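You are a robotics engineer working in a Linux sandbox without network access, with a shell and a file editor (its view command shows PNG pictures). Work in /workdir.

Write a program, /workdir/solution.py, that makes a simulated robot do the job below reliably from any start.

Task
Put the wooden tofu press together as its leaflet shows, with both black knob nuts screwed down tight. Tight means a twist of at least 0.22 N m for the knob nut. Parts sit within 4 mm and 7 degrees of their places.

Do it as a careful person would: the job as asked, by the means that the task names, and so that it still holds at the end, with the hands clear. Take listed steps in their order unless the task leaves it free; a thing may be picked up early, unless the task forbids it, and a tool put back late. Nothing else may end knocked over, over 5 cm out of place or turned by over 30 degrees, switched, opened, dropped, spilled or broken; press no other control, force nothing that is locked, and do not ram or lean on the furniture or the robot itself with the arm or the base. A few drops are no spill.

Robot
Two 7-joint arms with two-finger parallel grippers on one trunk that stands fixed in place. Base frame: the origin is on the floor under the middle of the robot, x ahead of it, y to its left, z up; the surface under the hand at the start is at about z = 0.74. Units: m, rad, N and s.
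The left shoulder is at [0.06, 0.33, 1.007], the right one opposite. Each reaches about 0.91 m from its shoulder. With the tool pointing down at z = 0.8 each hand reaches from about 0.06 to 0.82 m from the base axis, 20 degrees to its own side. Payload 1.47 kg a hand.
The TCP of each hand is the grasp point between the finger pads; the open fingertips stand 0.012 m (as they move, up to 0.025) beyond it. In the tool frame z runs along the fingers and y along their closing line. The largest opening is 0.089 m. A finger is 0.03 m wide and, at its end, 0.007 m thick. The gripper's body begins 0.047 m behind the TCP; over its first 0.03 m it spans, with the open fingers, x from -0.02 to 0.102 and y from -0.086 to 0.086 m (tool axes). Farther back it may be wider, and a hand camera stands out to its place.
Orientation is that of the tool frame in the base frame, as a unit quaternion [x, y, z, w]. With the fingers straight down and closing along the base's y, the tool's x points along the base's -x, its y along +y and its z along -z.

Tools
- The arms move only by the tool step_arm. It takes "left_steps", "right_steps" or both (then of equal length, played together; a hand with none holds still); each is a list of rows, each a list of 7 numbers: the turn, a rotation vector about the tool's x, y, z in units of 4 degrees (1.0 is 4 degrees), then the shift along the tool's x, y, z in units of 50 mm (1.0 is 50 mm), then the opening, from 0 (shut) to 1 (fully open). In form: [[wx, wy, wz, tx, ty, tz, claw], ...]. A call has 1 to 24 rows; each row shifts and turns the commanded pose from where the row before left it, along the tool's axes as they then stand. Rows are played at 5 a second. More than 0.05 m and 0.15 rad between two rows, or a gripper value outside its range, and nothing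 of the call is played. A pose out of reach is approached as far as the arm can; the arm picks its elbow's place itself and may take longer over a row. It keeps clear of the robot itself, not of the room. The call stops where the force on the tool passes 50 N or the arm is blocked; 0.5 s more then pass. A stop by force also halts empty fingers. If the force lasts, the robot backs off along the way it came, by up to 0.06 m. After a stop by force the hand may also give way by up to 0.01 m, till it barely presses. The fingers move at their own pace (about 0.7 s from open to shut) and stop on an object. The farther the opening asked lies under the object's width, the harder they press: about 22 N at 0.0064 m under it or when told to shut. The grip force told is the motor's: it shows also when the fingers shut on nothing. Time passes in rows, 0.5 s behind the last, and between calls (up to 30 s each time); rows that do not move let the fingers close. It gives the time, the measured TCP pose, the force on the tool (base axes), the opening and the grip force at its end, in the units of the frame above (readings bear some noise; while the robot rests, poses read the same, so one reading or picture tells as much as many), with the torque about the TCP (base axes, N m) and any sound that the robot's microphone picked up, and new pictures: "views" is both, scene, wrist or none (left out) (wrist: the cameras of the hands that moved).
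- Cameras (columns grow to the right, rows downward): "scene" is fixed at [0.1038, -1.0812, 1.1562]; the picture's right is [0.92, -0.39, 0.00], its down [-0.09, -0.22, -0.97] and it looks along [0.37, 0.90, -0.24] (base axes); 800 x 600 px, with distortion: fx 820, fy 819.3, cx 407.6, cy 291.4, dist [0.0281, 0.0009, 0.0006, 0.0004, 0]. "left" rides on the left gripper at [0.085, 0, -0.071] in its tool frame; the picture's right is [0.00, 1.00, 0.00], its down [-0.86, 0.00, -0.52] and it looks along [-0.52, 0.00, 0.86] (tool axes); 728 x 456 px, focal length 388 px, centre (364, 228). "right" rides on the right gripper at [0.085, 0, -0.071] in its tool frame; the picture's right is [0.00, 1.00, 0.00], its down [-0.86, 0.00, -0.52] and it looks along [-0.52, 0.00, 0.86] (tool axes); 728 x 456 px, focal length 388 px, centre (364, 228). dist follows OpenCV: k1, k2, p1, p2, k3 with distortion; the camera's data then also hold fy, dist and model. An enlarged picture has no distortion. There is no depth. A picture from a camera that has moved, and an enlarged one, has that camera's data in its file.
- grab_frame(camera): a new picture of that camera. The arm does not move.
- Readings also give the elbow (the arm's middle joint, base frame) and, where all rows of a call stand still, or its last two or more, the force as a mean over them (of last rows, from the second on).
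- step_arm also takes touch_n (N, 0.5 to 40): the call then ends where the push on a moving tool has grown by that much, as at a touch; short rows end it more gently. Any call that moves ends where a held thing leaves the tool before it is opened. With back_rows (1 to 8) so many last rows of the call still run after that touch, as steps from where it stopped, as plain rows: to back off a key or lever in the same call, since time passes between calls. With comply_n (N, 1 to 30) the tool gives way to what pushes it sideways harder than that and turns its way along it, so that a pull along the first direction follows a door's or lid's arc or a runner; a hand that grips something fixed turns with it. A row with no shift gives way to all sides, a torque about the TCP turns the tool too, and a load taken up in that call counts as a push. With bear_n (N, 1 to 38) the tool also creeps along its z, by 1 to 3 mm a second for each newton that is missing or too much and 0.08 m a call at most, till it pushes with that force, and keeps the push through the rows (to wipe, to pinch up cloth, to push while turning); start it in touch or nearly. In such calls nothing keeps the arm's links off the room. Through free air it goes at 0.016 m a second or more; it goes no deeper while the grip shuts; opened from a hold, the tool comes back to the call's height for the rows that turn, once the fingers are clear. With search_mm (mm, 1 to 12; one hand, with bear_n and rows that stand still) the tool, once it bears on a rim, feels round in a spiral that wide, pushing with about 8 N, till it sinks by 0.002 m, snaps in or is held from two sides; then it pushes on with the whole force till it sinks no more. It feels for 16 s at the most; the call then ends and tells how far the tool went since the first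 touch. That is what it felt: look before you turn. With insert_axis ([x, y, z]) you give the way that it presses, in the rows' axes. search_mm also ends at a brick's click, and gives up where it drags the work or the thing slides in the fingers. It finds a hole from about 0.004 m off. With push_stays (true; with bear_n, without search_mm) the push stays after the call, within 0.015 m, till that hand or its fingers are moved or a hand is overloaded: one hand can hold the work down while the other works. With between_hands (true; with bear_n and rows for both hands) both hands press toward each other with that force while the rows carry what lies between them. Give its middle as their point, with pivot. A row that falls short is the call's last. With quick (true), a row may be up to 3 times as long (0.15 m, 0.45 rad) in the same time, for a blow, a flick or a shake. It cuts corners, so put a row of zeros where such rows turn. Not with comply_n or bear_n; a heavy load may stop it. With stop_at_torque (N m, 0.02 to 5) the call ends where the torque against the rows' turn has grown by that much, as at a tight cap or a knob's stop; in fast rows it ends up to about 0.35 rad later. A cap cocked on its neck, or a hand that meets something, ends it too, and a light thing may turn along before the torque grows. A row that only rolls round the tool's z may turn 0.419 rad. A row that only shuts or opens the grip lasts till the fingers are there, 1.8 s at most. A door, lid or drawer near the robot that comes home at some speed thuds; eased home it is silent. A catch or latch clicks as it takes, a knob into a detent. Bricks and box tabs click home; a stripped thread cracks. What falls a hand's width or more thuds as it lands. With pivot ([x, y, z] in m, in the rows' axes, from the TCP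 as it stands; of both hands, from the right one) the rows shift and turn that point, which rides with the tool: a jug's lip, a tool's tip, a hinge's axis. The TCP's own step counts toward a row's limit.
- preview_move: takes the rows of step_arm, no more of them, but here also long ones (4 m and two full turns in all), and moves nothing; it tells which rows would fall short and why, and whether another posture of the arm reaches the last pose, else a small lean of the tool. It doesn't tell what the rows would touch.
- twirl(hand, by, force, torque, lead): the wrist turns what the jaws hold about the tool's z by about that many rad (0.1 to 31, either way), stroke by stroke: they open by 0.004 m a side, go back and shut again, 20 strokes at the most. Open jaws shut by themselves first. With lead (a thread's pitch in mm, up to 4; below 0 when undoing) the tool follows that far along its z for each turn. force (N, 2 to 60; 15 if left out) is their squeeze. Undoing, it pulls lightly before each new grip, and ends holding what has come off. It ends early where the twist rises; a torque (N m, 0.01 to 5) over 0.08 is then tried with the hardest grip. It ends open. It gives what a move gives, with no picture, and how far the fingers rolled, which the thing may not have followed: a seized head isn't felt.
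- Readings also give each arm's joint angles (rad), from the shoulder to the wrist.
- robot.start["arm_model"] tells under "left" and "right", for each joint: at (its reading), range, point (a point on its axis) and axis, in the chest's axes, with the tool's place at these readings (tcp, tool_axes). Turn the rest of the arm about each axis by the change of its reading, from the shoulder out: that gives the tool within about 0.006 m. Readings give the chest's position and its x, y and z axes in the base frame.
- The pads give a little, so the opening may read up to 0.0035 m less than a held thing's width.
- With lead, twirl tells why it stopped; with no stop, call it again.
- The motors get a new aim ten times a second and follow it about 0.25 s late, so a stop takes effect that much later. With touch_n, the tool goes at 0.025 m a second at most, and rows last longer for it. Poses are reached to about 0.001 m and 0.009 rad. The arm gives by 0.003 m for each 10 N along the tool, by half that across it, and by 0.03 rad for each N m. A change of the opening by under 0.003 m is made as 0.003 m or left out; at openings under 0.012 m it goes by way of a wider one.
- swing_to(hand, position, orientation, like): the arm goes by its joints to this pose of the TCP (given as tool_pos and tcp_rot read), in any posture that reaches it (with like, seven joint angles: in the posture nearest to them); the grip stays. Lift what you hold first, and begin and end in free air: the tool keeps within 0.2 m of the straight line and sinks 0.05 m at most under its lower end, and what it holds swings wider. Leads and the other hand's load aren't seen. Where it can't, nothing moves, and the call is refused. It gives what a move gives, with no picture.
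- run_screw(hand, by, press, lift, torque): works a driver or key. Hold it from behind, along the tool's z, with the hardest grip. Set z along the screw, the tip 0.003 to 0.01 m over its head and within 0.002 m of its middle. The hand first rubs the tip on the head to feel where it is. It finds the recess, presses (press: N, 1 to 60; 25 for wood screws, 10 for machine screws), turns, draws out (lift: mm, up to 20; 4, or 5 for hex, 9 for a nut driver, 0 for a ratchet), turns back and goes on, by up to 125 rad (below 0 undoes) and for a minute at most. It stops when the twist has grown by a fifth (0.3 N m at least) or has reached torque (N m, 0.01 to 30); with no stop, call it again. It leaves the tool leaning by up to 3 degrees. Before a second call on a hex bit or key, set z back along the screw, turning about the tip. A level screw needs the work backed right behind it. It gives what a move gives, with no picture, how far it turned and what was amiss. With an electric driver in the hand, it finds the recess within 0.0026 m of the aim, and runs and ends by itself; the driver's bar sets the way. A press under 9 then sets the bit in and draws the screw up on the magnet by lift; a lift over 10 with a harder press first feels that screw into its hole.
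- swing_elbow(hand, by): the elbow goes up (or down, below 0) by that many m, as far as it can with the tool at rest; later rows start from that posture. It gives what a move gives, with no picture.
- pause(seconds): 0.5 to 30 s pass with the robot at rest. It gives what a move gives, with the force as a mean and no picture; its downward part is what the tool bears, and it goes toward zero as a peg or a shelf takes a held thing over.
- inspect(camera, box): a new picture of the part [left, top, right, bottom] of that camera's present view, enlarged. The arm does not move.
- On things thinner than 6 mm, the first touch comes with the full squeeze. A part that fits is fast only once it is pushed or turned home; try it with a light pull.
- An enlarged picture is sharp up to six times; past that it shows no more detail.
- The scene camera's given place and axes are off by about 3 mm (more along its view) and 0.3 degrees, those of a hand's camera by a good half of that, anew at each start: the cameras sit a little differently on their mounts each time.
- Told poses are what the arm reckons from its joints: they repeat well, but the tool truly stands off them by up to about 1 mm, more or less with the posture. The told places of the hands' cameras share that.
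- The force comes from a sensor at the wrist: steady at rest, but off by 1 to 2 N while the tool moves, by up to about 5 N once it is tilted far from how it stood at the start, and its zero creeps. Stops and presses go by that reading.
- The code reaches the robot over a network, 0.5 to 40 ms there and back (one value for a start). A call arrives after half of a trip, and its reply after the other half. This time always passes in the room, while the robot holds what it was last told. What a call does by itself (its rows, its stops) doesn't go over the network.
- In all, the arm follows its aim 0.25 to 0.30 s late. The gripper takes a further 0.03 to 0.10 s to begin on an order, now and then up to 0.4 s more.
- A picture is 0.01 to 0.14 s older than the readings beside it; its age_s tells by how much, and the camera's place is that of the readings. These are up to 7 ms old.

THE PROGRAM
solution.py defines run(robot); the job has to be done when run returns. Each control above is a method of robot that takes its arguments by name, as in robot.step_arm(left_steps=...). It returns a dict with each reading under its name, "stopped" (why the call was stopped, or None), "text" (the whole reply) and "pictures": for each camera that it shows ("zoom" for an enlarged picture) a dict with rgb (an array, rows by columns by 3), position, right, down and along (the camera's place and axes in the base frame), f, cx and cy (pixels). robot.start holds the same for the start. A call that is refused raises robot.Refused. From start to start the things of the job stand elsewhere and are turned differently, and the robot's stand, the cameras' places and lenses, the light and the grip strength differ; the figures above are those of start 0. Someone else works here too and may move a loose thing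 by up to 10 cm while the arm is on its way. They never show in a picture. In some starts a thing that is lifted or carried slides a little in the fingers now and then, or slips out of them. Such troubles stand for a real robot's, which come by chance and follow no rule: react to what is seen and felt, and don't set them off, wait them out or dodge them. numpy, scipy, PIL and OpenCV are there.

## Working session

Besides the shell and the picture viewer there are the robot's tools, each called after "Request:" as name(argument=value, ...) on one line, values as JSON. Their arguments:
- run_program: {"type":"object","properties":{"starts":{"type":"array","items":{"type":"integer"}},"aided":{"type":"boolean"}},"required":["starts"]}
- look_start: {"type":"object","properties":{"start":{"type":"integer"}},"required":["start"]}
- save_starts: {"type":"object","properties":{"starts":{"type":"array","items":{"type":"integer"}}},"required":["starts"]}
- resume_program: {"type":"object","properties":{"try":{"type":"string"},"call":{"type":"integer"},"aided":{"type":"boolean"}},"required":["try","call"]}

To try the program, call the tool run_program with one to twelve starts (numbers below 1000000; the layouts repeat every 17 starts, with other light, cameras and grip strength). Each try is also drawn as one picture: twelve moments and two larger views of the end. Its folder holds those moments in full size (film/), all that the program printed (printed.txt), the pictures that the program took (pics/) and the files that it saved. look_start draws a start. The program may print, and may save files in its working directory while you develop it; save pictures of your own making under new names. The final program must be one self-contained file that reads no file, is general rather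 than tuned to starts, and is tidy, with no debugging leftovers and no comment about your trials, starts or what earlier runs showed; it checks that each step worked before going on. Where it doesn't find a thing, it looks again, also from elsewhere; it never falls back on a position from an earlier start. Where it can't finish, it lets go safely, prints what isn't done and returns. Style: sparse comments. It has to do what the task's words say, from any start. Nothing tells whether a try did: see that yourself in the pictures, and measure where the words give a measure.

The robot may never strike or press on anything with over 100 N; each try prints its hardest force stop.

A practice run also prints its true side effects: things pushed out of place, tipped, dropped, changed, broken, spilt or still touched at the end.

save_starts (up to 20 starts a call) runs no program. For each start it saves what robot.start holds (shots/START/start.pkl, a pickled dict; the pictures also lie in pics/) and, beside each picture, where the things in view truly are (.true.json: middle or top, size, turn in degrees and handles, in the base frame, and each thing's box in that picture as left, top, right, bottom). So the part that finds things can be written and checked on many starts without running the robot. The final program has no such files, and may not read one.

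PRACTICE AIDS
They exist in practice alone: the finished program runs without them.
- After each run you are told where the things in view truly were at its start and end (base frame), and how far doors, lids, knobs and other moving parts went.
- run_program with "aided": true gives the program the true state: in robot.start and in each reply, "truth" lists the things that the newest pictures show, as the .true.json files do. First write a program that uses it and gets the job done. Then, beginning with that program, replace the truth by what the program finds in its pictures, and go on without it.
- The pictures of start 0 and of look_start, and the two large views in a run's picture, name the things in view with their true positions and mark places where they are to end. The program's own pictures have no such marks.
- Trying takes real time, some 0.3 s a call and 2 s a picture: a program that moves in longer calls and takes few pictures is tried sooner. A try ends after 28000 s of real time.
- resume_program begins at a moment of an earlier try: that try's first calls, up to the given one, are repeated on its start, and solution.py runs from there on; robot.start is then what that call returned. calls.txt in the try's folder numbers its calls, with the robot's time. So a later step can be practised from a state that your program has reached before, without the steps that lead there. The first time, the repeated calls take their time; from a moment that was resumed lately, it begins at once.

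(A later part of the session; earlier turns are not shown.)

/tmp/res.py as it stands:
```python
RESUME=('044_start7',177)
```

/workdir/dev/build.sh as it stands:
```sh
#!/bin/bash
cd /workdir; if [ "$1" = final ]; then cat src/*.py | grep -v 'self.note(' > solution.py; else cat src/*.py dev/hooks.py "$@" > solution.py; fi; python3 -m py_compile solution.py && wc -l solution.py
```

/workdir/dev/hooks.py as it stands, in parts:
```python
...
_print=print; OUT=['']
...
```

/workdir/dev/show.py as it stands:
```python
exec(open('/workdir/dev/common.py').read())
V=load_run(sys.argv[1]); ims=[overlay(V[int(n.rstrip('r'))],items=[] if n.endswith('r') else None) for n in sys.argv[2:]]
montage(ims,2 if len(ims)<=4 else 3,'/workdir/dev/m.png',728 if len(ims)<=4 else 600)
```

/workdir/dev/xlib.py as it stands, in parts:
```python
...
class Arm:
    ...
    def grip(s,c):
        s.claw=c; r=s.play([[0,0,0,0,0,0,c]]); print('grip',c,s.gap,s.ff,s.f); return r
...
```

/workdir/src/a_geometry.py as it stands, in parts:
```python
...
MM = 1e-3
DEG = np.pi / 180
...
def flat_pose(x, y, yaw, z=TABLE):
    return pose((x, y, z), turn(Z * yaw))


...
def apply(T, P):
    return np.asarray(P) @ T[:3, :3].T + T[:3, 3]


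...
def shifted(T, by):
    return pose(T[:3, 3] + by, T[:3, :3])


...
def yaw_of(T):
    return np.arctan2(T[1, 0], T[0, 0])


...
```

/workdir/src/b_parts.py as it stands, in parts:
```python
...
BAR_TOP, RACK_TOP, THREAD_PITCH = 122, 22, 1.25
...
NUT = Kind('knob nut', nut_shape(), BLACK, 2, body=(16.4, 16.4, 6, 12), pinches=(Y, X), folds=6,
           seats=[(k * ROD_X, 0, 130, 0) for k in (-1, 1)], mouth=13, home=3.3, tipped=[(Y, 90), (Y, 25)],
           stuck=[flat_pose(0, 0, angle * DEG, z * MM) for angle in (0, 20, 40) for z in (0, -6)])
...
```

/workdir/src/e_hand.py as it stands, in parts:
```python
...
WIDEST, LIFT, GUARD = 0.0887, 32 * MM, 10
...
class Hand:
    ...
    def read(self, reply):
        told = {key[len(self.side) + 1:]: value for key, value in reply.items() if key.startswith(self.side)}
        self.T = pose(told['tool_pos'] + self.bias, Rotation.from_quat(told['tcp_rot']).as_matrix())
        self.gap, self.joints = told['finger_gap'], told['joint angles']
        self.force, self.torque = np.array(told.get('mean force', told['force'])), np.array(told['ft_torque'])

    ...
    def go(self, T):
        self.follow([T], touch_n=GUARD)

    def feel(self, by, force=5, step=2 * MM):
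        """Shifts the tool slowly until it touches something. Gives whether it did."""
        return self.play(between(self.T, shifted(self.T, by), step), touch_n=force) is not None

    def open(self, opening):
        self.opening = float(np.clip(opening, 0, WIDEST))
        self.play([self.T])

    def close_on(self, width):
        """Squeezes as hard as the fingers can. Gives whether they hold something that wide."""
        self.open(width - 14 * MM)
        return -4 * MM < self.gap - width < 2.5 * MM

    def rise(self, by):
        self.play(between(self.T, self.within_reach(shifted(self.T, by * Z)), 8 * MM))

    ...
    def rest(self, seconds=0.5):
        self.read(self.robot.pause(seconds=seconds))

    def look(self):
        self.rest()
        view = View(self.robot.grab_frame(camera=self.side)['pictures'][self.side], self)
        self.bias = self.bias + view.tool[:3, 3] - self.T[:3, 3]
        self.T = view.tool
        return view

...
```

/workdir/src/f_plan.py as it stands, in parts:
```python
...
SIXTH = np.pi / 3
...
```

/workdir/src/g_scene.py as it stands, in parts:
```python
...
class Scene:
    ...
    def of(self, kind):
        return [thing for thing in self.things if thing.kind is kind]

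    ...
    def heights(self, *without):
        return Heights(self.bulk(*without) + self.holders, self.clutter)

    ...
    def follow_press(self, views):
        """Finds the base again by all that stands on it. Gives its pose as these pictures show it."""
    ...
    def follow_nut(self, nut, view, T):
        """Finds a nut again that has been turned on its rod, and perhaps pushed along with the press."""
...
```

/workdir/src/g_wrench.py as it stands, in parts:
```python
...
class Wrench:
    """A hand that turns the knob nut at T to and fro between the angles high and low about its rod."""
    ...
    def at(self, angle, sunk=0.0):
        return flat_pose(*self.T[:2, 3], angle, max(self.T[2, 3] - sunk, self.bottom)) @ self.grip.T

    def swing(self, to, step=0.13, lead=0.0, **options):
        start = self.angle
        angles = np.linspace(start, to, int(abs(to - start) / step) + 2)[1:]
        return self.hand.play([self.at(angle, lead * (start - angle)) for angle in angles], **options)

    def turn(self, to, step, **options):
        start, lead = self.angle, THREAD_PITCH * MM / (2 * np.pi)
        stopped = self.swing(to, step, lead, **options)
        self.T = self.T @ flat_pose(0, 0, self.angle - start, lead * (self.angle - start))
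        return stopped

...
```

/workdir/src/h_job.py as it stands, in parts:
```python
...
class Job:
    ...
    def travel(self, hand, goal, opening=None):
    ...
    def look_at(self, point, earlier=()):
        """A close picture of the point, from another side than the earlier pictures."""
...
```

Request:
run_program(starts=[17,18,25,32,33,36,39,45])

```text
start 17: the program ran to its end; ended at 1454 s after 765 calls; force stops 0; side effects: none; picture: runs/049_start17/film.png
truly, at the start (base frame, m): tofu press base middle [0.653, 0.032, 0.811], turned -106.0 degrees; ribbed drain board middle [0.516, 0.245, 0.749], turned 66.0 degrees; grooved side board middle [0.676, 0.3, 0.779], turned -70.0 degrees; end board middle [0.647, 0.237, 0.774], turned -70.0 degrees; grooved side board middle [0.721, 0.316, 0.779], turned -70.0 degrees; end board middle [0.614, 0.331, 0.774], turned -70.0 degrees; pressing lid middle [0.472, -0.18, 0.767], turned -95.0 degrees; round pressing block middle [0.476, -0.294, 0.753], turned 168.0 degrees; stop sleeve middle [0.618, -0.157, 0.79], turned 101.0 degrees; stop sleeve middle [0.629, -0.22, 0.79], turned 101.0 degrees; cross bar middle [0.498, 0.018, 0.749], turned -90.0 degrees; knob nut middle [0.701, -0.196, 0.749], turned 103.0 degrees; knob nut middle [0.541, -0.197, 0.749], turned -5.0 degrees; baked mooncake middle [0.527, -0.395, 0.761], turned -100.0 degrees; green drying rack middle [0.676, 0.3, 0.751], turned -70.0 degrees; green peg stand middle [0.623, -0.188, 0.755], turned -79.0 degrees
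truly, at the end (base frame, m): tofu press base middle [0.651, 0.035, 0.811], turned -110.0 degrees; grooved side board middle [0.685, 0.022, 0.785], turned -110.0 degrees; end board middle [0.629, -0.026, 0.79], turned -20.0 degrees; grooved side board middle [0.617, 0.047, 0.785], turned 70.0 degrees; end board middle [0.674, 0.095, 0.79], turned -20.0 degrees; pressing lid middle [0.651, 0.035, 0.804], turned -110.0 degrees; round pressing block middle [0.652, 0.035, 0.831], turned -62.0 degrees; stop sleeve middle [0.688, 0.133, 0.804], turned 64.0 degrees; stop sleeve middle [0.614, -0.063, 0.804], turned 114.0 degrees; cross bar middle [0.651, 0.034, 0.854], turned 69.0 degrees; knob nut middle [0.615, -0.064, 0.872], turned -94.0 degrees; knob nut middle [0.688, 0.133, 0.872], turned -31.0 degrees; silver divider middle [0.567, 0.585, 0.784], turned -90.0 degrees; red gift box left front ear middle [0.452, -0.557, 0.741], turned to -0.0 degrees (shut 90.0, open 0.0); silver divider middle [0.602, 0.585, 0.784], turned -90.0 degrees; red gift box left wall top middle [0.535, -0.52, 0.741], turned to 0.0 degrees (shut 90.0, open 0.0)
truly, parts that move: red gift box left front ear turns from 90 (shut) to 0 (open) degrees: -0 at the start, -0 to -0 on the way, -0 at the end; red gift box left wall top turns from 90 (shut) to 0 (open) degrees: 0 at the start, 0 to 0 on the way, 0 at the end; red gift box left outer wall turns from 90 (shut) to 0 (open) degrees: -0 at the start, -0 to -0 on the way, -0 at the end
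The press is together and both knob nuts are tight.

start 18: the program ran to its end; ended at 1404 s after 752 calls; force stops 0; side effects: none; picture: runs/049_start18/film.png
truly, at the start (base frame, m): tofu press base middle [0.639, -0.02, 0.811], turned -98.0 degrees; ribbed drain board middle [0.494, 0.194, 0.749], turned 8.0 degrees; grooved side board middle [0.696, 0.242, 0.779], turned -91.0 degrees; end board middle [0.648, 0.192, 0.774], turned -91.0 degrees; grooved side board middle [0.744, 0.241, 0.779], turned -91.0 degrees; end board middle [0.649, 0.292, 0.774], turned -91.0 degrees; pressing lid middle [0.567, -0.313, 0.767], turned 35.0 degrees; round pressing block middle [0.604, -0.215, 0.753], turned 154.0 degrees; stop sleeve middle [0.689, -0.211, 0.79], turned 90.0 degrees; stop sleeve middle [0.688, -0.275, 0.79], turned 90.0 degrees; cross bar middle [0.509, -0.094, 0.749], turned -93.0 degrees; knob nut middle [0.798, -0.282, 0.749], turned 123.0 degrees; knob nut middle [0.434, -0.019, 0.749], turned -68.0 degrees; baked mooncake middle [0.527, -0.445, 0.761], turned -100.0 degrees; green drying rack middle [0.696, 0.242, 0.751], turned -91.0 degrees; cooling board middle [0.572, -0.445, 0.745], turned -90.0 degrees
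truly, at the end (base frame, m): tofu press base middle [0.638, -0.017, 0.811], turned -98.0 degrees; grooved side board middle [0.603, -0.012, 0.785], turned 81.0 degrees; end board middle [0.648, 0.047, 0.79], turned -8.0 degrees; grooved side board middle [0.674, -0.023, 0.785], turned -98.0 degrees; end board middle [0.63, -0.081, 0.79], turned 171.0 degrees; pressing lid middle [0.639, -0.017, 0.804], turned 82.0 degrees; round pressing block middle [0.639, -0.017, 0.831], turned 24.0 degrees; stop sleeve middle [0.623, -0.12, 0.804], turned 111.0 degrees; stop sleeve middle [0.654, 0.088, 0.804], turned 126.0 degrees; cross bar middle [0.639, -0.017, 0.854], turned 81.0 degrees; knob nut middle [0.623, -0.12, 0.872], turned 43.0 degrees; knob nut middle [0.654, 0.087, 0.872], turned -66.0 degrees; silver divider middle [0.567, 0.535, 0.784], turned -90.0 degrees; silver divider middle [0.602, 0.535, 0.784], turned -90.0 degrees; baked mooncake middle [0.527, -0.445, 0.761], turned -100.0 degrees; red gift box left inner wall middle [0.535, -0.54, 0.741], turned to 0.0 degrees (shut 90.0, open 0.0)
truly, parts that move: red gift box left front ear turns from 90 (shut) to 0 (open) degrees: -0 at the start, -0 to -0 on the way, -0 at the end; red gift box left inner wall turns from 90 (shut) to 0 (open) degrees: 0 at the start, 0 to 0 on the way, 0 at the end
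The press is together and both knob nuts are tight.

start 25: the program ran to its end; ended at 1658 s after 828 calls; force stops 0; side effects: none; picture: runs/049_start25/film.png
truly, at the start (base frame, m): tofu press base middle [0.659, 0.034, 0.811], turned -78.0 degrees; ribbed drain board middle [0.5, 0.332, 0.749], turned 43.0 degrees; grooved side board middle [0.662, 0.288, 0.779], turned -103.0 degrees; end board middle [0.604, 0.25, 0.774], turned -103.0 degrees; grooved side board middle [0.709, 0.277, 0.779], turned -103.0 degrees; end board middle [0.627, 0.348, 0.774], turned -103.0 degrees; pressing lid middle [0.479, -0.237, 0.767], turned 90.0 degrees; round pressing block middle [0.428, -0.1, 0.753], turned -172.0 degrees; stop sleeve middle [0.602, -0.154, 0.79], turned 96.0 degrees; stop sleeve middle [0.609, -0.218, 0.79], turned 96.0 degrees; cross bar middle [0.482, 0.123, 0.749], turned -90.0 degrees; knob nut middle [0.527, -0.047, 0.749], turned -179.0 degrees; knob nut middle [0.691, -0.226, 0.749], turned 132.0 degrees; baked mooncake middle [0.527, -0.395, 0.761], turned -100.0 degrees; green peg stand middle [0.606, -0.186, 0.755], turned -84.0 degrees; cooling board middle [0.572, -0.395, 0.745], turned -90.0 degrees
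truly, at the end (base frame, m): tofu press base middle [0.657, 0.041, 0.811], turned -81.0 degrees; grooved side board middle [0.692, 0.048, 0.785], turned -81.0 degrees; end board middle [0.667, -0.023, 0.79], turned 9.0 degrees; grooved side board middle [0.621, 0.036, 0.785], turned 99.0 degrees; end board middle [0.646, 0.106, 0.79], turned 10.0 degrees; pressing lid middle [0.657, 0.041, 0.804], turned 99.0 degrees; round pressing block middle [0.657, 0.041, 0.831], turned -103.0 degrees; stop sleeve middle [0.64, 0.146, 0.804], turned -149.0 degrees; stop sleeve middle [0.674, -0.062, 0.804], turned -149.0 degrees; cross bar middle [0.657, 0.042, 0.854], turned 99.0 degrees; knob nut middle [0.64, 0.145, 0.872], turned -177.0 degrees; knob nut middle [0.674, -0.062, 0.872], turned 117.0 degrees; silver divider middle [0.567, 0.585, 0.784], turned -90.0 degrees; red gift box left front ear middle [0.452, -0.557, 0.741], turned to -0.0 degrees (shut 90.0, open 0.0); silver divider middle [0.602, 0.585, 0.784], turned -90.0 degrees; red gift box front wall middle [0.451, -0.67, 0.741], turned to 0.0 degrees (shut 90.0, open 0.0)
truly, parts that move: red gift box left front ear turns from 90 (shut) to 0 (open) degrees: -0 at the start, -0 to -0 on the way, -0 at the end; red gift box front wall turns from 90 (shut) to 0 (open) degrees: 0 at the start, 0 to 0 on the way, 0 at the end; red gift box left wall top turns from 90 (shut) to 0 (open) degrees: 0 at the start, 0 to 0 on the way, 0 at the end
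Trouble: the fingers did not close on the knob nut
The press is together and both knob nuts are tight.

start 32: the program ran to its end; ended at 1373 s after 711 calls; force stops 0; side effects: none; picture: runs/049_start32/film.png
truly, at the start (base frame, m): tofu press base middle [0.666, 0.112, 0.811], turned -81.0 degrees; ribbed drain board middle [0.479, 0.377, 0.749], turned 89.0 degrees; grooved side board middle [0.659, 0.368, 0.779], turned -98.0 degrees; end board middle [0.605, 0.325, 0.774], turned -98.0 degrees; grooved side board middle [0.706, 0.361, 0.779], turned -98.0 degrees; end board middle [0.618, 0.424, 0.774], turned -98.0 degrees; pressing lid middle [0.545, -0.145, 0.767], turned -24.0 degrees; round pressing block middle [0.775, -0.152, 0.753], turned 12.0 degrees; stop sleeve middle [0.662, -0.102, 0.79], turned 103.0 degrees; stop sleeve middle [0.677, -0.165, 0.79], turned 103.0 degrees; cross bar middle [0.467, 0.161, 0.749], turned -90.0 degrees; knob nut middle [0.477, -0.25, 0.749], turned 145.0 degrees; knob nut middle [0.539, 0.005, 0.749], turned -74.0 degrees; baked mooncake middle [0.527, -0.345, 0.761], turned -100.0 degrees; cooling board middle [0.572, -0.345, 0.745], turned -90.0 degrees; green tea mooncake middle [0.617, -0.345, 0.761], turned -75.0 degrees
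truly, at the end (base frame, m): tofu press base middle [0.654, 0.117, 0.811], turned -83.0 degrees; grooved side board middle [0.619, 0.112, 0.785], turned 97.0 degrees; end board middle [0.663, 0.053, 0.79], turned 7.0 degrees; grooved side board middle [0.69, 0.122, 0.785], turned -82.0 degrees; end board middle [0.645, 0.181, 0.79], turned -173.0 degrees; pressing lid middle [0.655, 0.117, 0.804], turned 98.0 degrees; round pressing block middle [0.655, 0.117, 0.831], turned 21.0 degrees; stop sleeve middle [0.641, 0.222, 0.804], turned 50.0 degrees; stop sleeve middle [0.668, 0.014, 0.804], turned 126.0 degrees; cross bar middle [0.655, 0.118, 0.854], turned -83.0 degrees; knob nut middle [0.668, 0.013, 0.872], turned -169.0 degrees; knob nut middle [0.641, 0.222, 0.872], turned -120.0 degrees; red gift box left front ear middle [0.451, -0.507, 0.741], turned to -0.0 degrees (shut 90.0, open 0.0); silver divider middle [0.567, 0.635, 0.784], turned -90.0 degrees; red gift box front wall middle [0.451, -0.62, 0.741], turned to 0.0 degrees (shut 90.0, open 0.0); silver divider middle [0.602, 0.635, 0.784], turned -90.0 degrees
truly, parts that move: red gift box left front ear turns from 90 (shut) to 0 (open) degrees: -0 at the start, -0 to -0 on the way, -0 at the end; red gift box front wall turns from 90 (shut) to 0 (open) degrees: 0 at the start, 0 to 0 on the way, 0 at the end
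The press is together and both knob nuts are tight.

start 33: the program ran to its end; ended at 1483 s after 818 calls; force stops 0; side effects: none; picture: runs/049_start33/film.png
truly, at the start (base frame, m): tofu press base middle [0.703, 0.044, 0.811], turned -112.0 degrees; ribbed drain board middle [0.604, 0.28, 0.749], turned 130.0 degrees; grooved side board middle [0.75, 0.303, 0.779], turned -92.0 degrees; end board middle [0.7, 0.255, 0.774], turned -92.0 degrees; grooved side board middle [0.798, 0.301, 0.779], turned -92.0 degrees; end board middle [0.704, 0.355, 0.774], turned -92.0 degrees; pressing lid middle [0.548, -0.188, 0.767], turned -4.0 degrees; round pressing block middle [0.48, 0.122, 0.753], turned 31.0 degrees; stop sleeve middle [0.697, -0.148, 0.79], turned 59.0 degrees; stop sleeve middle [0.664, -0.203, 0.79], turned 59.0 degrees; cross bar middle [0.552, 0.04, 0.749], turned -88.0 degrees; knob nut middle [0.568, -0.297, 0.749], turned -27.0 degrees; knob nut middle [0.806, -0.193, 0.749], turned -89.0 degrees; baked mooncake middle [0.577, -0.395, 0.761], turned -100.0 degrees; green peg stand middle [0.681, -0.175, 0.755], turned -121.0 degrees; cooling board middle [0.622, -0.395, 0.745], turned -90.0 degrees
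truly, at the end (base frame, m): tofu press base middle [0.697, 0.049, 0.811], turned -111.0 degrees; grooved side board middle [0.663, 0.061, 0.785], turned 69.0 degrees; end board middle [0.72, 0.108, 0.79], turned 160.0 degrees; grooved side board middle [0.73, 0.036, 0.785], turned -111.0 degrees; end board middle [0.674, -0.013, 0.79], turned -21.0 degrees; pressing lid middle [0.698, 0.048, 0.804], turned 69.0 degrees; round pressing block middle [0.698, 0.048, 0.831], turned 115.0 degrees; stop sleeve middle [0.734, 0.146, 0.804], turned 39.0 degrees; stop sleeve middle [0.66, -0.05, 0.804], turned 82.0 degrees; cross bar middle [0.698, 0.048, 0.854], turned 69.0 degrees; knob nut middle [0.66, -0.05, 0.872], turned -58.0 degrees; knob nut middle [0.734, 0.147, 0.872], turned -93.0 degrees; silver divider middle [0.617, 0.585, 0.784], turned -90.0 degrees; silver divider middle [0.652, 0.585, 0.784], turned -90.0 degrees; baked mooncake middle [0.577, -0.395, 0.761], turned -100.0 degrees; red gift box left inner wall middle [0.585, -0.49, 0.741], turned to 0.0 degrees (shut 90.0, open 0.0)
truly, parts that move: red gift box left inner wall turns from 90 (shut) to 0 (open) degrees: 0 at the start, 0 to 0 on the way, 0 at the end
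The press is together and both knob nuts are tight.

start 36: the program ran to its end; ended at 1542 s after 826 calls; force stops 0; side effects: none; picture: runs/049_start36/film.png
truly, at the start (base frame, m): tofu press base middle [0.652, 0.057, 0.811], turned -92.0 degrees; ribbed drain board middle [0.487, 0.345, 0.749], turned 19.0 degrees; grooved side board middle [0.67, 0.302, 0.779], turned -88.0 degrees; end board middle [0.623, 0.251, 0.774], turned -88.0 degrees; grooved side board middle [0.718, 0.303, 0.779], turned -88.0 degrees; end board middle [0.621, 0.351, 0.774], turned -88.0 degrees; pressing lid middle [0.441, -0.071, 0.767], turned 100.0 degrees; round pressing block middle [0.437, 0.112, 0.753], turned 47.0 degrees; stop sleeve middle [0.678, -0.183, 0.79], turned 100.0 degrees; stop sleeve middle [0.688, -0.246, 0.79], turned 100.0 degrees; cross bar middle [0.519, 0.094, 0.749], turned 92.0 degrees; knob nut middle [0.537, -0.077, 0.749], turned 102.0 degrees; knob nut middle [0.519, -0.274, 0.749], turned -23.0 degrees; baked mooncake middle [0.527, -0.395, 0.761], turned -100.0 degrees; green drying rack middle [0.67, 0.302, 0.751], turned -88.0 degrees; cooling board middle [0.572, -0.395, 0.745], turned -90.0 degrees
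truly, at the end (base frame, m): tofu press base middle [0.644, 0.062, 0.811], turned -93.0 degrees; grooved side board middle [0.608, 0.064, 0.785], turned 86.0 degrees; end board middle [0.64, -0.004, 0.79], turned -3.0 degrees; grooved side board middle [0.68, 0.059, 0.785], turned -93.0 degrees; end board middle [0.648, 0.127, 0.79], turned -3.0 degrees; pressing lid middle [0.644, 0.061, 0.804], turned 87.0 degrees; round pressing block middle [0.644, 0.06, 0.831], turned -10.0 degrees; stop sleeve middle [0.637, -0.043, 0.804], turned 157.0 degrees; stop sleeve middle [0.65, 0.166, 0.804], turned 148.0 degrees; cross bar middle [0.644, 0.062, 0.854], turned 86.0 degrees; knob nut middle [0.65, 0.167, 0.872], turned 136.0 degrees; knob nut middle [0.638, -0.043, 0.872], turned -59.0 degrees; silver divider middle [0.567, 0.585, 0.784], turned -90.0 degrees; silver divider middle [0.602, 0.585, 0.784], turned -90.0 degrees; baked mooncake middle [0.527, -0.395, 0.761], turned -100.0 degrees; copper divider middle [0.637, 0.585, 0.784], turned -90.0 degrees
Trouble: the fingers did not close on the pressing block
The press is together and both knob nuts are tight.

start 39: the program ran to its end; ended at 1613 s after 817 calls; force stops 0; side effects: none; picture: runs/049_start39/film.png
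truly, at the start (base frame, m): tofu press base middle [0.63, 0.091, 0.811], turned -88.0 degrees; ribbed drain board middle [0.444, 0.366, 0.749], turned 101.0 degrees; grooved side board middle [0.646, 0.342, 0.779], turned -92.0 degrees; end board middle [0.596, 0.294, 0.774], turned -92.0 degrees; grooved side board middle [0.694, 0.34, 0.779], turned -92.0 degrees; end board middle [0.599, 0.394, 0.774], turned -92.0 degrees; pressing lid middle [0.497, -0.122, 0.767], turned -2.0 degrees; round pressing block middle [0.74, -0.019, 0.753], turned -119.0 degrees; stop sleeve middle [0.675, -0.113, 0.79], turned 105.0 degrees; stop sleeve middle [0.691, -0.175, 0.79], turned 105.0 degrees; cross bar middle [0.461, 0.145, 0.749], turned 58.0 degrees; knob nut middle [0.471, -0.031, 0.749], turned -9.0 degrees; knob nut middle [0.448, -0.25, 0.749], turned 37.0 degrees; baked mooncake middle [0.527, -0.345, 0.761], turned -100.0 degrees; green tea mooncake middle [0.617, -0.345, 0.761], turned -75.0 degrees; cooling board middle [0.572, -0.345, 0.745], turned -90.0 degrees
truly, at the end (base frame, m): tofu press base middle [0.624, 0.09, 0.811], turned -89.0 degrees; grooved side board middle [0.66, 0.091, 0.785], turned -89.0 degrees; end board middle [0.625, 0.025, 0.79], turned 1.0 degrees; grooved side board middle [0.588, 0.089, 0.785], turned 91.0 degrees; end board middle [0.622, 0.155, 0.79], turned 1.0 degrees; pressing lid middle [0.625, 0.09, 0.804], turned 91.0 degrees; round pressing block middle [0.625, 0.09, 0.831], turned -148.0 degrees; stop sleeve middle [0.622, 0.196, 0.804], turned -134.0 degrees; stop sleeve middle [0.625, -0.015, 0.804], turned -104.0 degrees; cross bar middle [0.624, 0.091, 0.854], turned 91.0 degrees; knob nut middle [0.622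, 0.195, 0.872], turned 110.0 degrees; knob nut middle [0.625, -0.015, 0.872], turned 51.0 degrees; red gift box left front ear middle [0.451, -0.507, 0.741], turned to -0.0 degrees (shut 90.0, open 0.0); red gift box front wall middle [0.451, -0.62, 0.741], turned to 0.0 degrees (shut 90.0, open 0.0); silver divider middle [0.567, 0.635, 0.784], turned -90.0 degrees; red gift box left outer wall middle [0.535, -0.501, 0.741], turned to -0.0 degrees (shut 90.0, open 0.0)
truly, parts that move: red gift box left front ear turns from 90 (shut) to 0 (open) degrees: -0 at the start, -0 to -0 on the way, -0 at the end; red gift box front wall turns from 90 (shut) to 0 (open) degrees: 0 at the start, 0 to 0 on the way, 0 at the end; red gift box left outer wall turns from 90 (shut) to 0 (open) degrees: -0 at the start, -0 to -0 on the way, -0 at the end
Trouble: the fingers did not close on the drain board
The press is together and both knob nuts are tight.

start 45: the program ran to its end; ended at 1520 s after 807 calls; force stops 0; side effects: none; picture: runs/049_start45/film.png
truly, at the start (base frame, m): tofu press base middle [0.522, 0.146, 0.811], turned 98.0 degrees; ribbed drain board middle [0.424, 0.387, 0.749], turned -141.0 degrees; grooved side board middle [0.587, 0.402, 0.779], turned -102.0 degrees; end board middle [0.529, 0.362, 0.774], turned -102.0 degrees; grooved side board middle [0.634, 0.392, 0.779], turned -102.0 degrees; end board middle [0.549, 0.46, 0.774], turned -102.0 degrees; pressing lid middle [0.351, -0.063, 0.767], turned -86.0 degrees; round pressing block middle [0.648, 0.08, 0.753], turned -123.0 degrees; stop sleeve middle [0.483, -0.095, 0.79], turned 111.0 degrees; stop sleeve middle [0.506, -0.155, 0.79], turned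 111.0 degrees; cross bar middle [0.339, 0.169, 0.749], turned -82.0 degrees; knob nut middle [0.343, -0.207, 0.749], turned 135.0 degrees; knob nut middle [0.719, -0.143, 0.749], turned 168.0 degrees; green peg stand middle [0.494, -0.125, 0.755], turned -69.0 degrees; baked mooncake middle [0.427, -0.295, 0.761], turned -100.0 degrees; green tea mooncake middle [0.517, -0.295, 0.761], turned -75.0 degrees
truly, at the end (base frame, m): tofu press base middle [0.516, 0.148, 0.811], turned 95.0 degrees; grooved side board middle [0.48, 0.145, 0.785], turned 95.0 degrees; end board middle [0.522, 0.083, 0.79], turned -175.0 degrees; grooved side board middle [0.553, 0.152, 0.785], turned -85.0 degrees; end board middle [0.511, 0.213, 0.79], turned 5.0 degrees; pressing lid middle [0.517, 0.148, 0.804], turned -85.0 degrees; round pressing block middle [0.517, 0.148, 0.831], turned 47.0 degrees; stop sleeve middle [0.507, 0.252, 0.804], turned 173.0 degrees; stop sleeve middle [0.526, 0.043, 0.804], turned 130.0 degrees; cross bar middle [0.517, 0.148, 0.854], turned 95.0 degrees; knob nut middle [0.507, 0.253, 0.872], turned 176.0 degrees; knob nut middle [0.525, 0.043, 0.872], turned 159.0 degrees; silver divider middle [0.467, 0.685, 0.784], turned -90.0 degrees; silver divider middle [0.502, 0.685, 0.784], turned -90.0 degrees; copper divider middle [0.537, 0.685, 0.784], turned -90.0 degrees; brass stove leg middle [0.612, 0.639, 0.804], turned -90.0 degrees
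truly, parts that move: red gift box left inner wall turns from 90 (shut) to 0 (open) degrees: 0 at the start, 0 to 0 on the way, 0 at the end; red gift box left back ear turns from 90 (shut) to 0 (open) degrees: 0 at the start, 0 to 0 on the way, 0 at the end; red gift box left outer wall turns from 90 (shut) to 0 (open) degrees: -0 at the start, -0 to -0 on the way, -0 at the end; red gift box left wall top turns from 90 (shut) to 0 (open) degrees: 0 at the start, 0 to 0 on the way, 0 at the end
The press is together and both knob nuts are tight.
```

View /workdir/runs/049_start32/film.png

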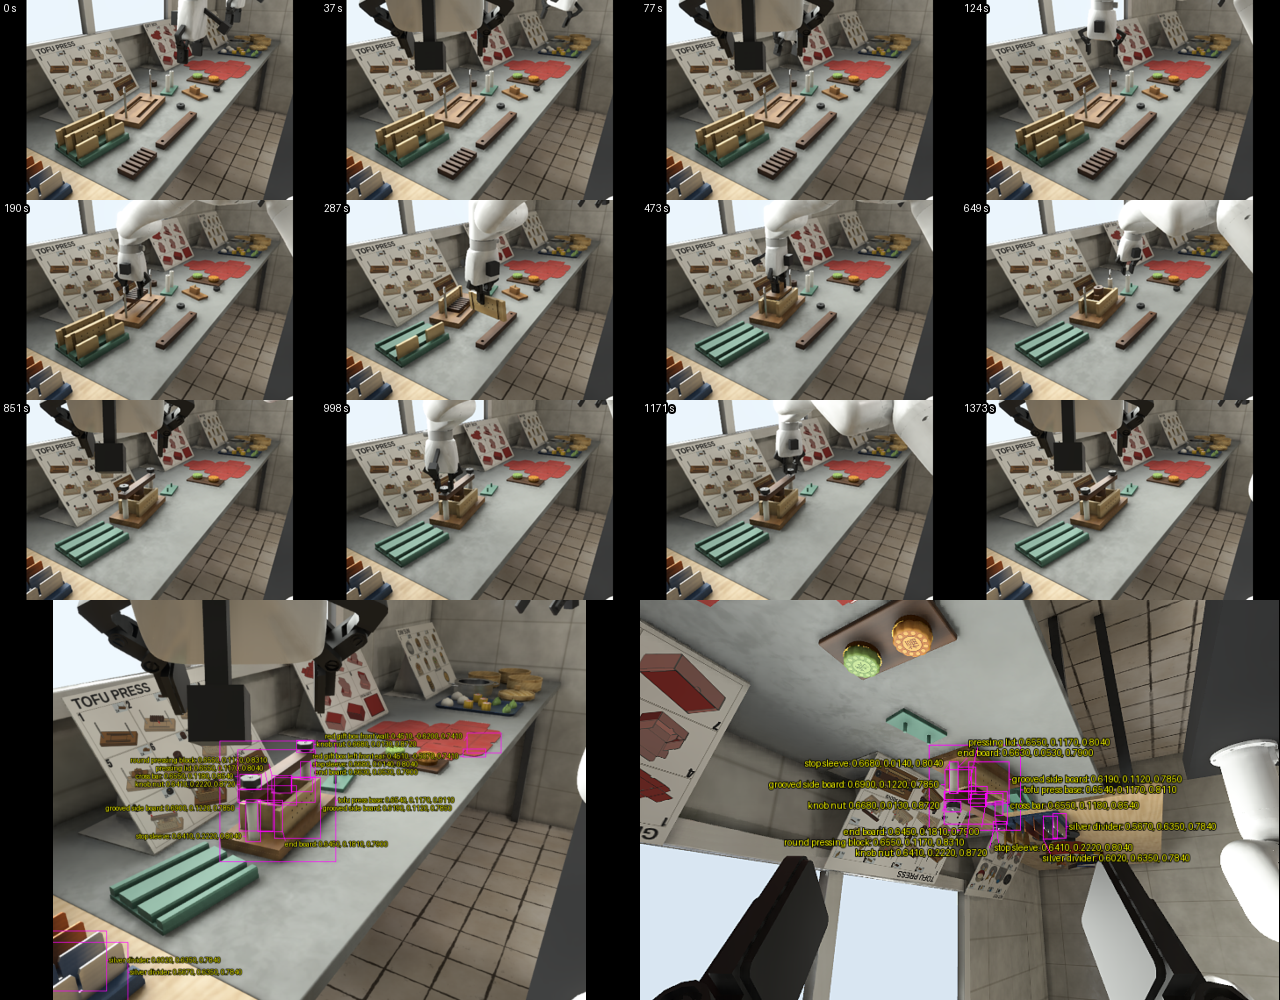

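```bash
cd /workdir && for r in runs/049*; do echo $r; grep -B1 -E '^(@|The)' $r/log.txt | grep 'nut v' | cut -c1-190; done; ls runs/049_start32/film; cat runs/049_start32/printed.txt
```

```text
runs/049_start17
   nut v78 0.82 [-0.1 -0.4  0.1  0.3] z122.8 t6.0 | 0.35  0 8 8 0 29 31 35 35 g32.8
   nut v89 0.85 [ 0.9 -0.8  0.  -0.2] z122.7 t6.0 | 0.42  0 8 12 10 12 18 5 20 27 30 42 48 g32.8
runs/049_start18
   nut v76 0.87 [ 0.7 -0.3  0.4  0.4] z122.7 t6.0 | 0.36  0 8 17 10 28 30 27 36 49 g32.9
   nut v87 0.76 [-0.7  0.4 -0.2 -0.4] z122.5 t6.0 | 0.33  0 12 13 20 17 29 33 39 g32.9
runs/049_start25
   nut v88 0.86 [-0.5  0.5  0.1  0.2] z123.0 t6.0 | 0.41  0 7 9 1 10 9 16 17 21 26 6 41 46 g32.8
   nut v99 0.89 [ 0.4 -0.1 -0.   0.2] z122.7 t6.0 | 0.32  0 9 13 18 18 25 32 32 g32.8
runs/049_start32
   nut v74 0.86 [ 1.5 -0.2 -0.   0.1] z122.9 t6.0 | 0.31  0 10 16 14 10 21 31 36 g32.8
   nut v85 0.84 [-0.2 -0.7  0.1  0.4] z122.4 t6.0 | 0.34  0 10 11 16 14 22 25 22 34 36 g32.8
runs/049_start33
   nut v90 0.84 [-0.6  0.1  0.3  0.3] z123.1 t6.0 | 0.39  7 9 17 16 19 31 29 44 39 g32.9
   nut v101 0.87 [ 0.3  0.7 -0.2  0.2] z122.8 t6.0 | 0.32  0 7 12 13 17 18 32 33 g32.9
runs/049_start36
   nut v84 0.84 [-0.4 -1.4  0.1  0.3] z122.9 t6.0 | 0.34  0 9 9 9 11 15 19 22 31 30 34 41 g32.9
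   nut v95 0.83 [-0.1  0.7  0.2  0.2] z122.9 t6.0 | 0.35  0 9 7 16 19 25 28 22 35 39 g32.9
runs/049_start39
   nut v82 0.93 [-0.4 -0.2 -0.3 -0.1] z122.9 t6.0 | 0.32  0 4 9 6 10 13 18 26 27 32 43 g32.9
   nut v93 0.83 [ 1.6 -0.5  0.1 -0.4] z123.2 t6.0 | 0.35  0 8 10 12 10 22 22 28 35 37 g32.9
runs/049_start45
   nut v83 0.84 [ 1.  -0.8  0.1  0.4] z122.8 t5.9 | 0.38  0 9 10 18 20 18 15 38 42 g32.8
   nut v94 0.94 [-0.   0.7 -0.1  0. ] z122.6 t6.0 | 0.35  0 10 10 15 16 26 23 29 36 35 g32.8
00_0s.png
01_37s.png
02_77s.png
03_124s.png
04_190s.png
05_287s.png
06_473s.png
07_649s.png
08_851s.png
09_998s.png
10_1171s.png
11_1373s.png
The press is together and both knob nuts are tight.
```

```bash
cd /workdir && cat dev/res.sh; grep '^@' runs/049_start32/log.txt | tail -2; cat > /tmp/e.py <<'EOF'
ATTEMPTS=1
def assemble(self):
    scene=self.scene; nut=[n for n in scene.of(NUT) if n.tight][0]
    scene.follow_press([self.look_at(apply(scene.base.T, 0.04 * Z))])
    w = Wrench(nut.T, scene.base.T[2, 3] + BAR_TOP * MM, scene.heights(nut), self.hands); hand=w.hand
    self.travel(hand, shifted(w.at(w.high), LIFT * Z), w.grip.gap)
    for k,target in enumerate((0.15,0.22,0.26,0.30,0.34,0.38,0.42,0)):
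        seen = scene.follow_nut(nut, hand.look(), w.T)
        w.T = nut.T = flat_pose(*seen.T[:2, 3], yaw_of(seen.T), seen.T[2, 3])
        try: b=yaw_of(scene.follow_press([hand.look()]))
        except Trouble: b=np.nan
        _print('angle',round((yaw_of(seen.T)/DEG)%60,1),'base',round(b/DEG,1),round(seen.score,2))
        if not target: break
        start = w.high + 0.1 - (w.high + 0.1 - yaw_of(w.T)) % (SIXTH / 2)
        if not k:
            hand.go(shifted(w.at(start), LIFT * Z)); hand.feel(-LIFT * Z)
        w.swing(start); hand.rest(1); free=w.twist; hand.close_on(w.grip.width); log=[]
        while len(log)<30 and (len(log)<1 or log[-1]<target):
            w.turn(w.angle-1.5*DEG,1.0*DEG); t=[]
            for _ in range(4): hand.rest(); t.append(w.twist-free)
            log.append(np.mean(t))
        _print(' twists',np.round(log,2).tolist(),'sd',np.std(t).round(3))
        hand.open(w.grip.gap); w.swing(w.high)
    hand.rise(LIFT)
Job.assemble=assemble
EOF
```

```text
#!/bin/bash
cd /workdir; r=$1; n=$2; shift 2; echo "RESUME=('$r',$n)" > /tmp/res.py; dev/build.sh /tmp/res.py "$@"
@481 b 0.81 0.79 163
@592 b 0.61 0.62 195
```

```bash
cd /workdir && dev/res.sh 049_start32 592 /tmp/e.py; for r in runs/049* runs/048*; do echo $r $(grep '^@' $r/log.txt | tail -2); done; python3 dev/show.py 049_start32 75 64
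```

```text
2269 solution.py
runs/049_start17 @527 b 0.81 0.85 152 @636 b 0.8 0.82 161
runs/049_start18 @510 b 0.81 0.81 172 @625 b 0.83 0.85 174
runs/049_start25 @599 b 0.77 0.86 152 @712 b 0.78 0.83 183
runs/049_start32 @481 b 0.81 0.79 163 @592 b 0.61 0.62 195
runs/049_start33 @533 b 0.87 0.92 195 @694 b 0.86 0.91 166
runs/049_start36 @575 b 0.79 0.87 165 @695 b 0.8 0.9 175
runs/049_start39 @571 b 0.77 0.9 169 @687 b 0.83 0.94 185
runs/049_start45 @565 b 0.89 0.88 177 @683 b 0.82 0.67 182
runs/048_start20 @623 b 0.85 0.86 152 @732 b 0.85 0.9 169
runs/048_start21 @749 b 0.77 0.81 170 @856 b 0.77 0.8 190
runs/048_start26 @680 b 0.83 0.77 170 @795 b 0.77 0.74 168
runs/048_start29 @513 b 0.81 0.91 170 @626 b 0.78 0.88 186
runs/048_start40 @1071 b 0.88 0.9 172 @1183 b 0.85 0.88 173
runs/048_start47 @733 b 0.88 0.93 188 @847 b 0.85 0.83 164
```

Request:
resume_program(try="049_start32", call=592)

```text
start 32: the program ran to its end; ended at 1576 s after 458 calls; force stops 0; side effects: none; picture: runs/050_start32/film.png
truly, at the start (base frame, m): tofu press base middle [0.666, 0.112, 0.811], turned -81.0 degrees; ribbed drain board middle [0.479, 0.377, 0.749], turned 89.0 degrees; grooved side board middle [0.659, 0.368, 0.779], turned -98.0 degrees; end board middle [0.605, 0.325, 0.774], turned -98.0 degrees; grooved side board middle [0.706, 0.361, 0.779], turned -98.0 degrees; end board middle [0.618, 0.424, 0.774], turned -98.0 degrees; pressing lid middle [0.545, -0.145, 0.767], turned -24.0 degrees; round pressing block middle [0.775, -0.152, 0.753], turned 12.0 degrees; stop sleeve middle [0.662, -0.102, 0.79], turned 103.0 degrees; stop sleeve middle [0.677, -0.165, 0.79], turned 103.0 degrees; cross bar middle [0.467, 0.161, 0.749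], turned -90.0 degrees; knob nut middle [0.477, -0.25, 0.749], turned 145.0 degrees; knob nut middle [0.539, 0.005, 0.749], turned -74.0 degrees; baked mooncake middle [0.527, -0.345, 0.761], turned -100.0 degrees; cooling board middle [0.572, -0.345, 0.745], turned -90.0 degrees; green tea mooncake middle [0.617, -0.345, 0.761], turned -75.0 degrees
truly, at the end (base frame, m): tofu press base middle [0.657, 0.122, 0.811], turned -80.0 degrees; grooved side board middle [0.622, 0.115, 0.785], turned 100.0 degrees; end board middle [0.669, 0.057, 0.79], turned 10.0 degrees; grooved side board middle [0.693, 0.127, 0.785], turned -80.0 degrees; end board middle [0.645, 0.184, 0.79], turned -170.0 degrees; pressing lid middle [0.658, 0.121, 0.804], turned 100.0 degrees; round pressing block middle [0.658, 0.12, 0.831], turned 23.0 degrees; stop sleeve middle [0.639, 0.225, 0.804], turned 53.0 degrees; stop sleeve middle [0.675, 0.018, 0.804], turned 129.0 degrees; cross bar middle [0.657, 0.122, 0.854], turned -80.0 degrees; knob nut middle [0.675, 0.018, 0.879], turned -140.0 degrees; knob nut middle [0.639, 0.225, 0.872], turned -145.0 degrees; red gift box left front ear middle [0.451, -0.507, 0.741], turned to -0.0 degrees (shut 90.0, open 0.0); silver divider middle [0.567, 0.635, 0.784], turned -90.0 degrees; red gift box front wall middle [0.451, -0.62, 0.741], turned to 0.0 degrees (shut 90.0, open 0.0); silver divider middle [0.602, 0.635, 0.784], turned -90.0 degrees
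truly, parts that move: red gift box left front ear turns from 90 (shut) to 0 (open) degrees: -0 at the start, -0 to -0 on the way, -0 at the end; red gift box front wall turns from 90 (shut) to 0 (open) degrees: 0 at the start, 0 to 0 on the way, 0 at the end
angle 16.6 base 100.9 0.8
 twists [0.19] sd 0.059
angle 16.9 base 101.0 0.84
 twists [0.17, 0.14, 0.2, 0.19, 0.22, 0.19, 0.2, 0.2, 0.22, 0.22, 0.19, 0.23] sd 0.051
angle 9.0 base 101.2 0.8
 twists [0.16, 0.27] sd 0.089
angle 7.6 base 101.3 0.84
 twists [0.19, 0.29, 0.31] sd 0.068
angle 6.0 base 101.6 0.88
 twists [0.2, 0.26, 0.34, 0.34, 0.39] sd 0.084
angle 1.3 base 100.4 0.75
 twists [0.17, 0.25, 0.3, 0.28, 0.24, 0.21, 0.27, 0.26, 0.24, 0.22, 0.2, 0.2, 0.14, 0.1, 0.15, -0.06, 0.1, -0.03, 0.03, -0.0, 0.18, 0.16, 0.26, 0.31, 0.38] sd 0.042
angle 54.5 base 100.4 0.85
 twists [0.25, 0.34, 0.27, 0.24, 0.27, 0.29, 0.25, 0.29, 0.22, 0.23, 0.13, 0.02, 0.08, 0.14, 0.05, 0.08, 0.03, -0.02, 0.04, 0.23, 0.3, 0.34, 0.42, 0.37, 0.46] sd 0.039
angle 50.4 base 100.3 0.85
Not done: 1 knob nut to tighten
```

View /workdir/dev/m.png

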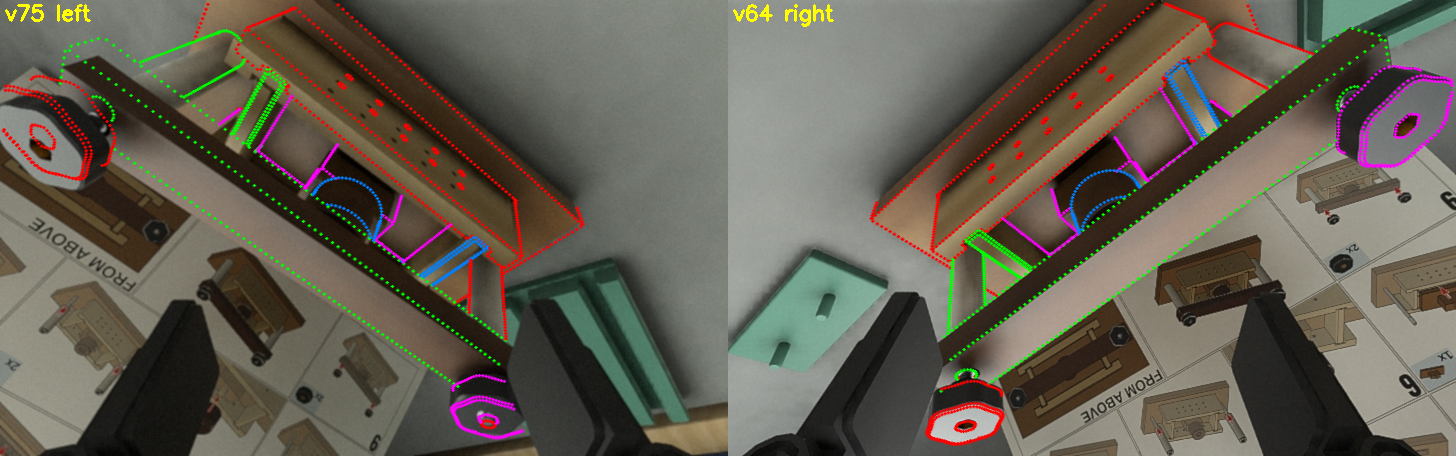

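```bash
cd /workdir && cat > /tmp/e.py <<'EOF'
ATTEMPTS=1
def assemble(self):
    scene=self.scene; nut=[n for n in scene.of(NUT) if n.tight][0]
    scene.follow_press([self.look_at(apply(scene.base.T, 0.04 * Z))])
    w = Wrench(nut.T, scene.base.T[2, 3] + BAR_TOP * MM, scene.heights(nut), self.hands); hand=w.hand; s=hand.side
    self.travel(hand, shifted(w.at(w.high), LIFT * Z), w.grip.gap)
    D=[]
    def rec(tag,n,sec=0.5):
        for _ in range(n):
            r=hand.robot.pause(seconds=sec); hand.read(r); D.append((tag,hand.T,w.T,r[s+'_force'],r.get(s+'_mean force'),r[s+'_ft_torque']))
        return r
    r=rec('air',40); _print(r['text'][:900], [k for k in r])
    rec('air2',10,2)
    seen = scene.follow_nut(nut, hand.look(), w.T)
    w.T = nut.T = flat_pose(*seen.T[:2, 3], yaw_of(seen.T), seen.T[2, 3])
    start = w.high + 0.1 - (w.high + 0.1 - yaw_of(w.T)) % (SIXTH / 2)
    hand.go(shifted(w.at(start), LIFT * Z)); hand.feel(-LIFT * Z); w.swing(start)
    rec('open',30); hand.close_on(w.grip.width); rec('shut',30)
    for k in range(6):
        w.turn(w.angle-3*DEG,1.0*DEG); rec(f't{k}',20)
    hand.open(w.grip.gap); rec('open2',30)
    pickle.dump(D,open('noise.pkl','wb'))
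    hand.rise(LIFT)
Job.assemble=assemble
EOF
dev/res.sh 049_start32 592 /tmp/e.py
```

```text
2268 solution.py
```

Request:
resume_program(try="049_start32", call=592)

```text
start 32: the program ran to its end; ended at 1440 s after 297 calls; force stops 0; side effects: none; picture: runs/051_start32/film.png
truly, at the start (base frame, m): tofu press base middle [0.666, 0.112, 0.811], turned -81.0 degrees; ribbed drain board middle [0.479, 0.377, 0.749], turned 89.0 degrees; grooved side board middle [0.659, 0.368, 0.779], turned -98.0 degrees; end board middle [0.605, 0.325, 0.774], turned -98.0 degrees; grooved side board middle [0.706, 0.361, 0.779], turned -98.0 degrees; end board middle [0.618, 0.424, 0.774], turned -98.0 degrees; pressing lid middle [0.545, -0.145, 0.767], turned -24.0 degrees; round pressing block middle [0.775, -0.152, 0.753], turned 12.0 degrees; stop sleeve middle [0.662, -0.102, 0.79], turned 103.0 degrees; stop sleeve middle [0.677, -0.165, 0.79], turned 103.0 degrees; cross bar middle [0.467, 0.161, 0.749], turned -90.0 degrees; knob nut middle [0.477, -0.25, 0.749], turned 145.0 degrees; knob nut middle [0.539, 0.005, 0.749], turned -74.0 degrees; baked mooncake middle [0.527, -0.345, 0.761], turned -100.0 degrees; cooling board middle [0.572, -0.345, 0.745], turned -90.0 degrees; green tea mooncake middle [0.617, -0.345, 0.761], turned -75.0 degrees
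truly, at the end (base frame, m): tofu press base middle [0.659, 0.121, 0.811], turned -79.0 degrees; grooved side board middle [0.624, 0.114, 0.785], turned 101.0 degrees; end board middle [0.672, 0.057, 0.79], turned 11.0 degrees; grooved side board middle [0.695, 0.127, 0.785], turned -79.0 degrees; end board middle [0.647, 0.184, 0.79], turned -169.0 degrees; pressing lid middle [0.66, 0.121, 0.804], turned 101.0 degrees; round pressing block middle [0.66, 0.12, 0.831], turned 24.0 degrees; stop sleeve middle [0.641, 0.224, 0.804], turned 53.0 degrees; stop sleeve middle [0.679, 0.018, 0.804], turned 130.0 degrees; cross bar middle [0.66, 0.122, 0.854], turned -79.0 degrees; knob nut middle [0.679, 0.018, 0.879], turned -139.0 degrees; knob nut middle [0.64, 0.224, 0.872], turned -129.0 degrees; red gift box left front ear middle [0.451, -0.507, 0.741], turned to -0.0 degrees (shut 90.0, open 0.0); silver divider middle [0.567, 0.635, 0.784], turned -90.0 degrees; red gift box front wall middle [0.451, -0.62, 0.741], turned to 0.0 degrees (shut 90.0, open 0.0); silver divider middle [0.602, 0.635, 0.784], turned -90.0 degrees
truly, parts that move: red gift box left front ear turns from 90 (shut) to 0 (open) degrees: -0 at the start, -0 to -0 on the way, -0 at the end; red gift box front wall turns from 90 (shut) to 0 (open) degrees: 0 at the start, 0 to 0 on the way, 0 at the end
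time_s: 1175.9
left_tool_pos: [0.6438, 0.2261, 0.9227]
left_tcp_rot: [0.53, 0.848, -0.001, -0.001]
left_force: [-0.3, 0.5, 0.5]
left_mean force: [-0.33, 0.45, 0.41]
left_ft_torque: [-0.05, -0.03, 0.0]
left_finger_gap: 0.0446
left_finger_force: 0.2
left_joint angles: [0.4, 0.466, -0.279, 1.562, 0.14, 1.134, 2.114]
left_elbow: [0.2291, 0.2751, 1.2458]
right_tool_pos: [0.3529, -0.5325, 1.1202]
right_tcp_rot: [-0.482, 0.81, 0.172, 0.288]
right_force: [-0.1, 0.2, 0.0]
right_mean force: [-0.1, 0.29, -0.02]
right_ft_torque: [-0.01, -0.01, -0.03]
right_finger_gap: 0.0886
right_finger_force: 0.1
right_joint angles: [-0.6, -0.258, -0.356, 1.955, 0.527, 1.728, 1.14]
right_elbow: [0.027, -0.3301, 1.303]
chest position: [-0.0001, -0.0001, 1.0072]
chest axes: [[1.0, 0.0, 0.0], [0.0, 1.0, 0.0], [0.0, 0.0, 1.0]] ['stopped', 'text', 'time_s', 'left_tool_pos', 'left_tcp_rot', 'left_force', 'left_mean force', 'left_ft_torque', 'left_finger_gap', 'left_finger_force', 'left_joint angles', 'left_elbow', 'right_tool_pos', 'right_tcp_rot', 'right_force', 'right_mean force', 'right_ft_torque', 'right_finger_gap', 'right_finger_force', 'right_joint angles', 'right_elbow', 'chest position', 'chest axes', 'pictures']
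Not done: 1 knob nut to tighten
```

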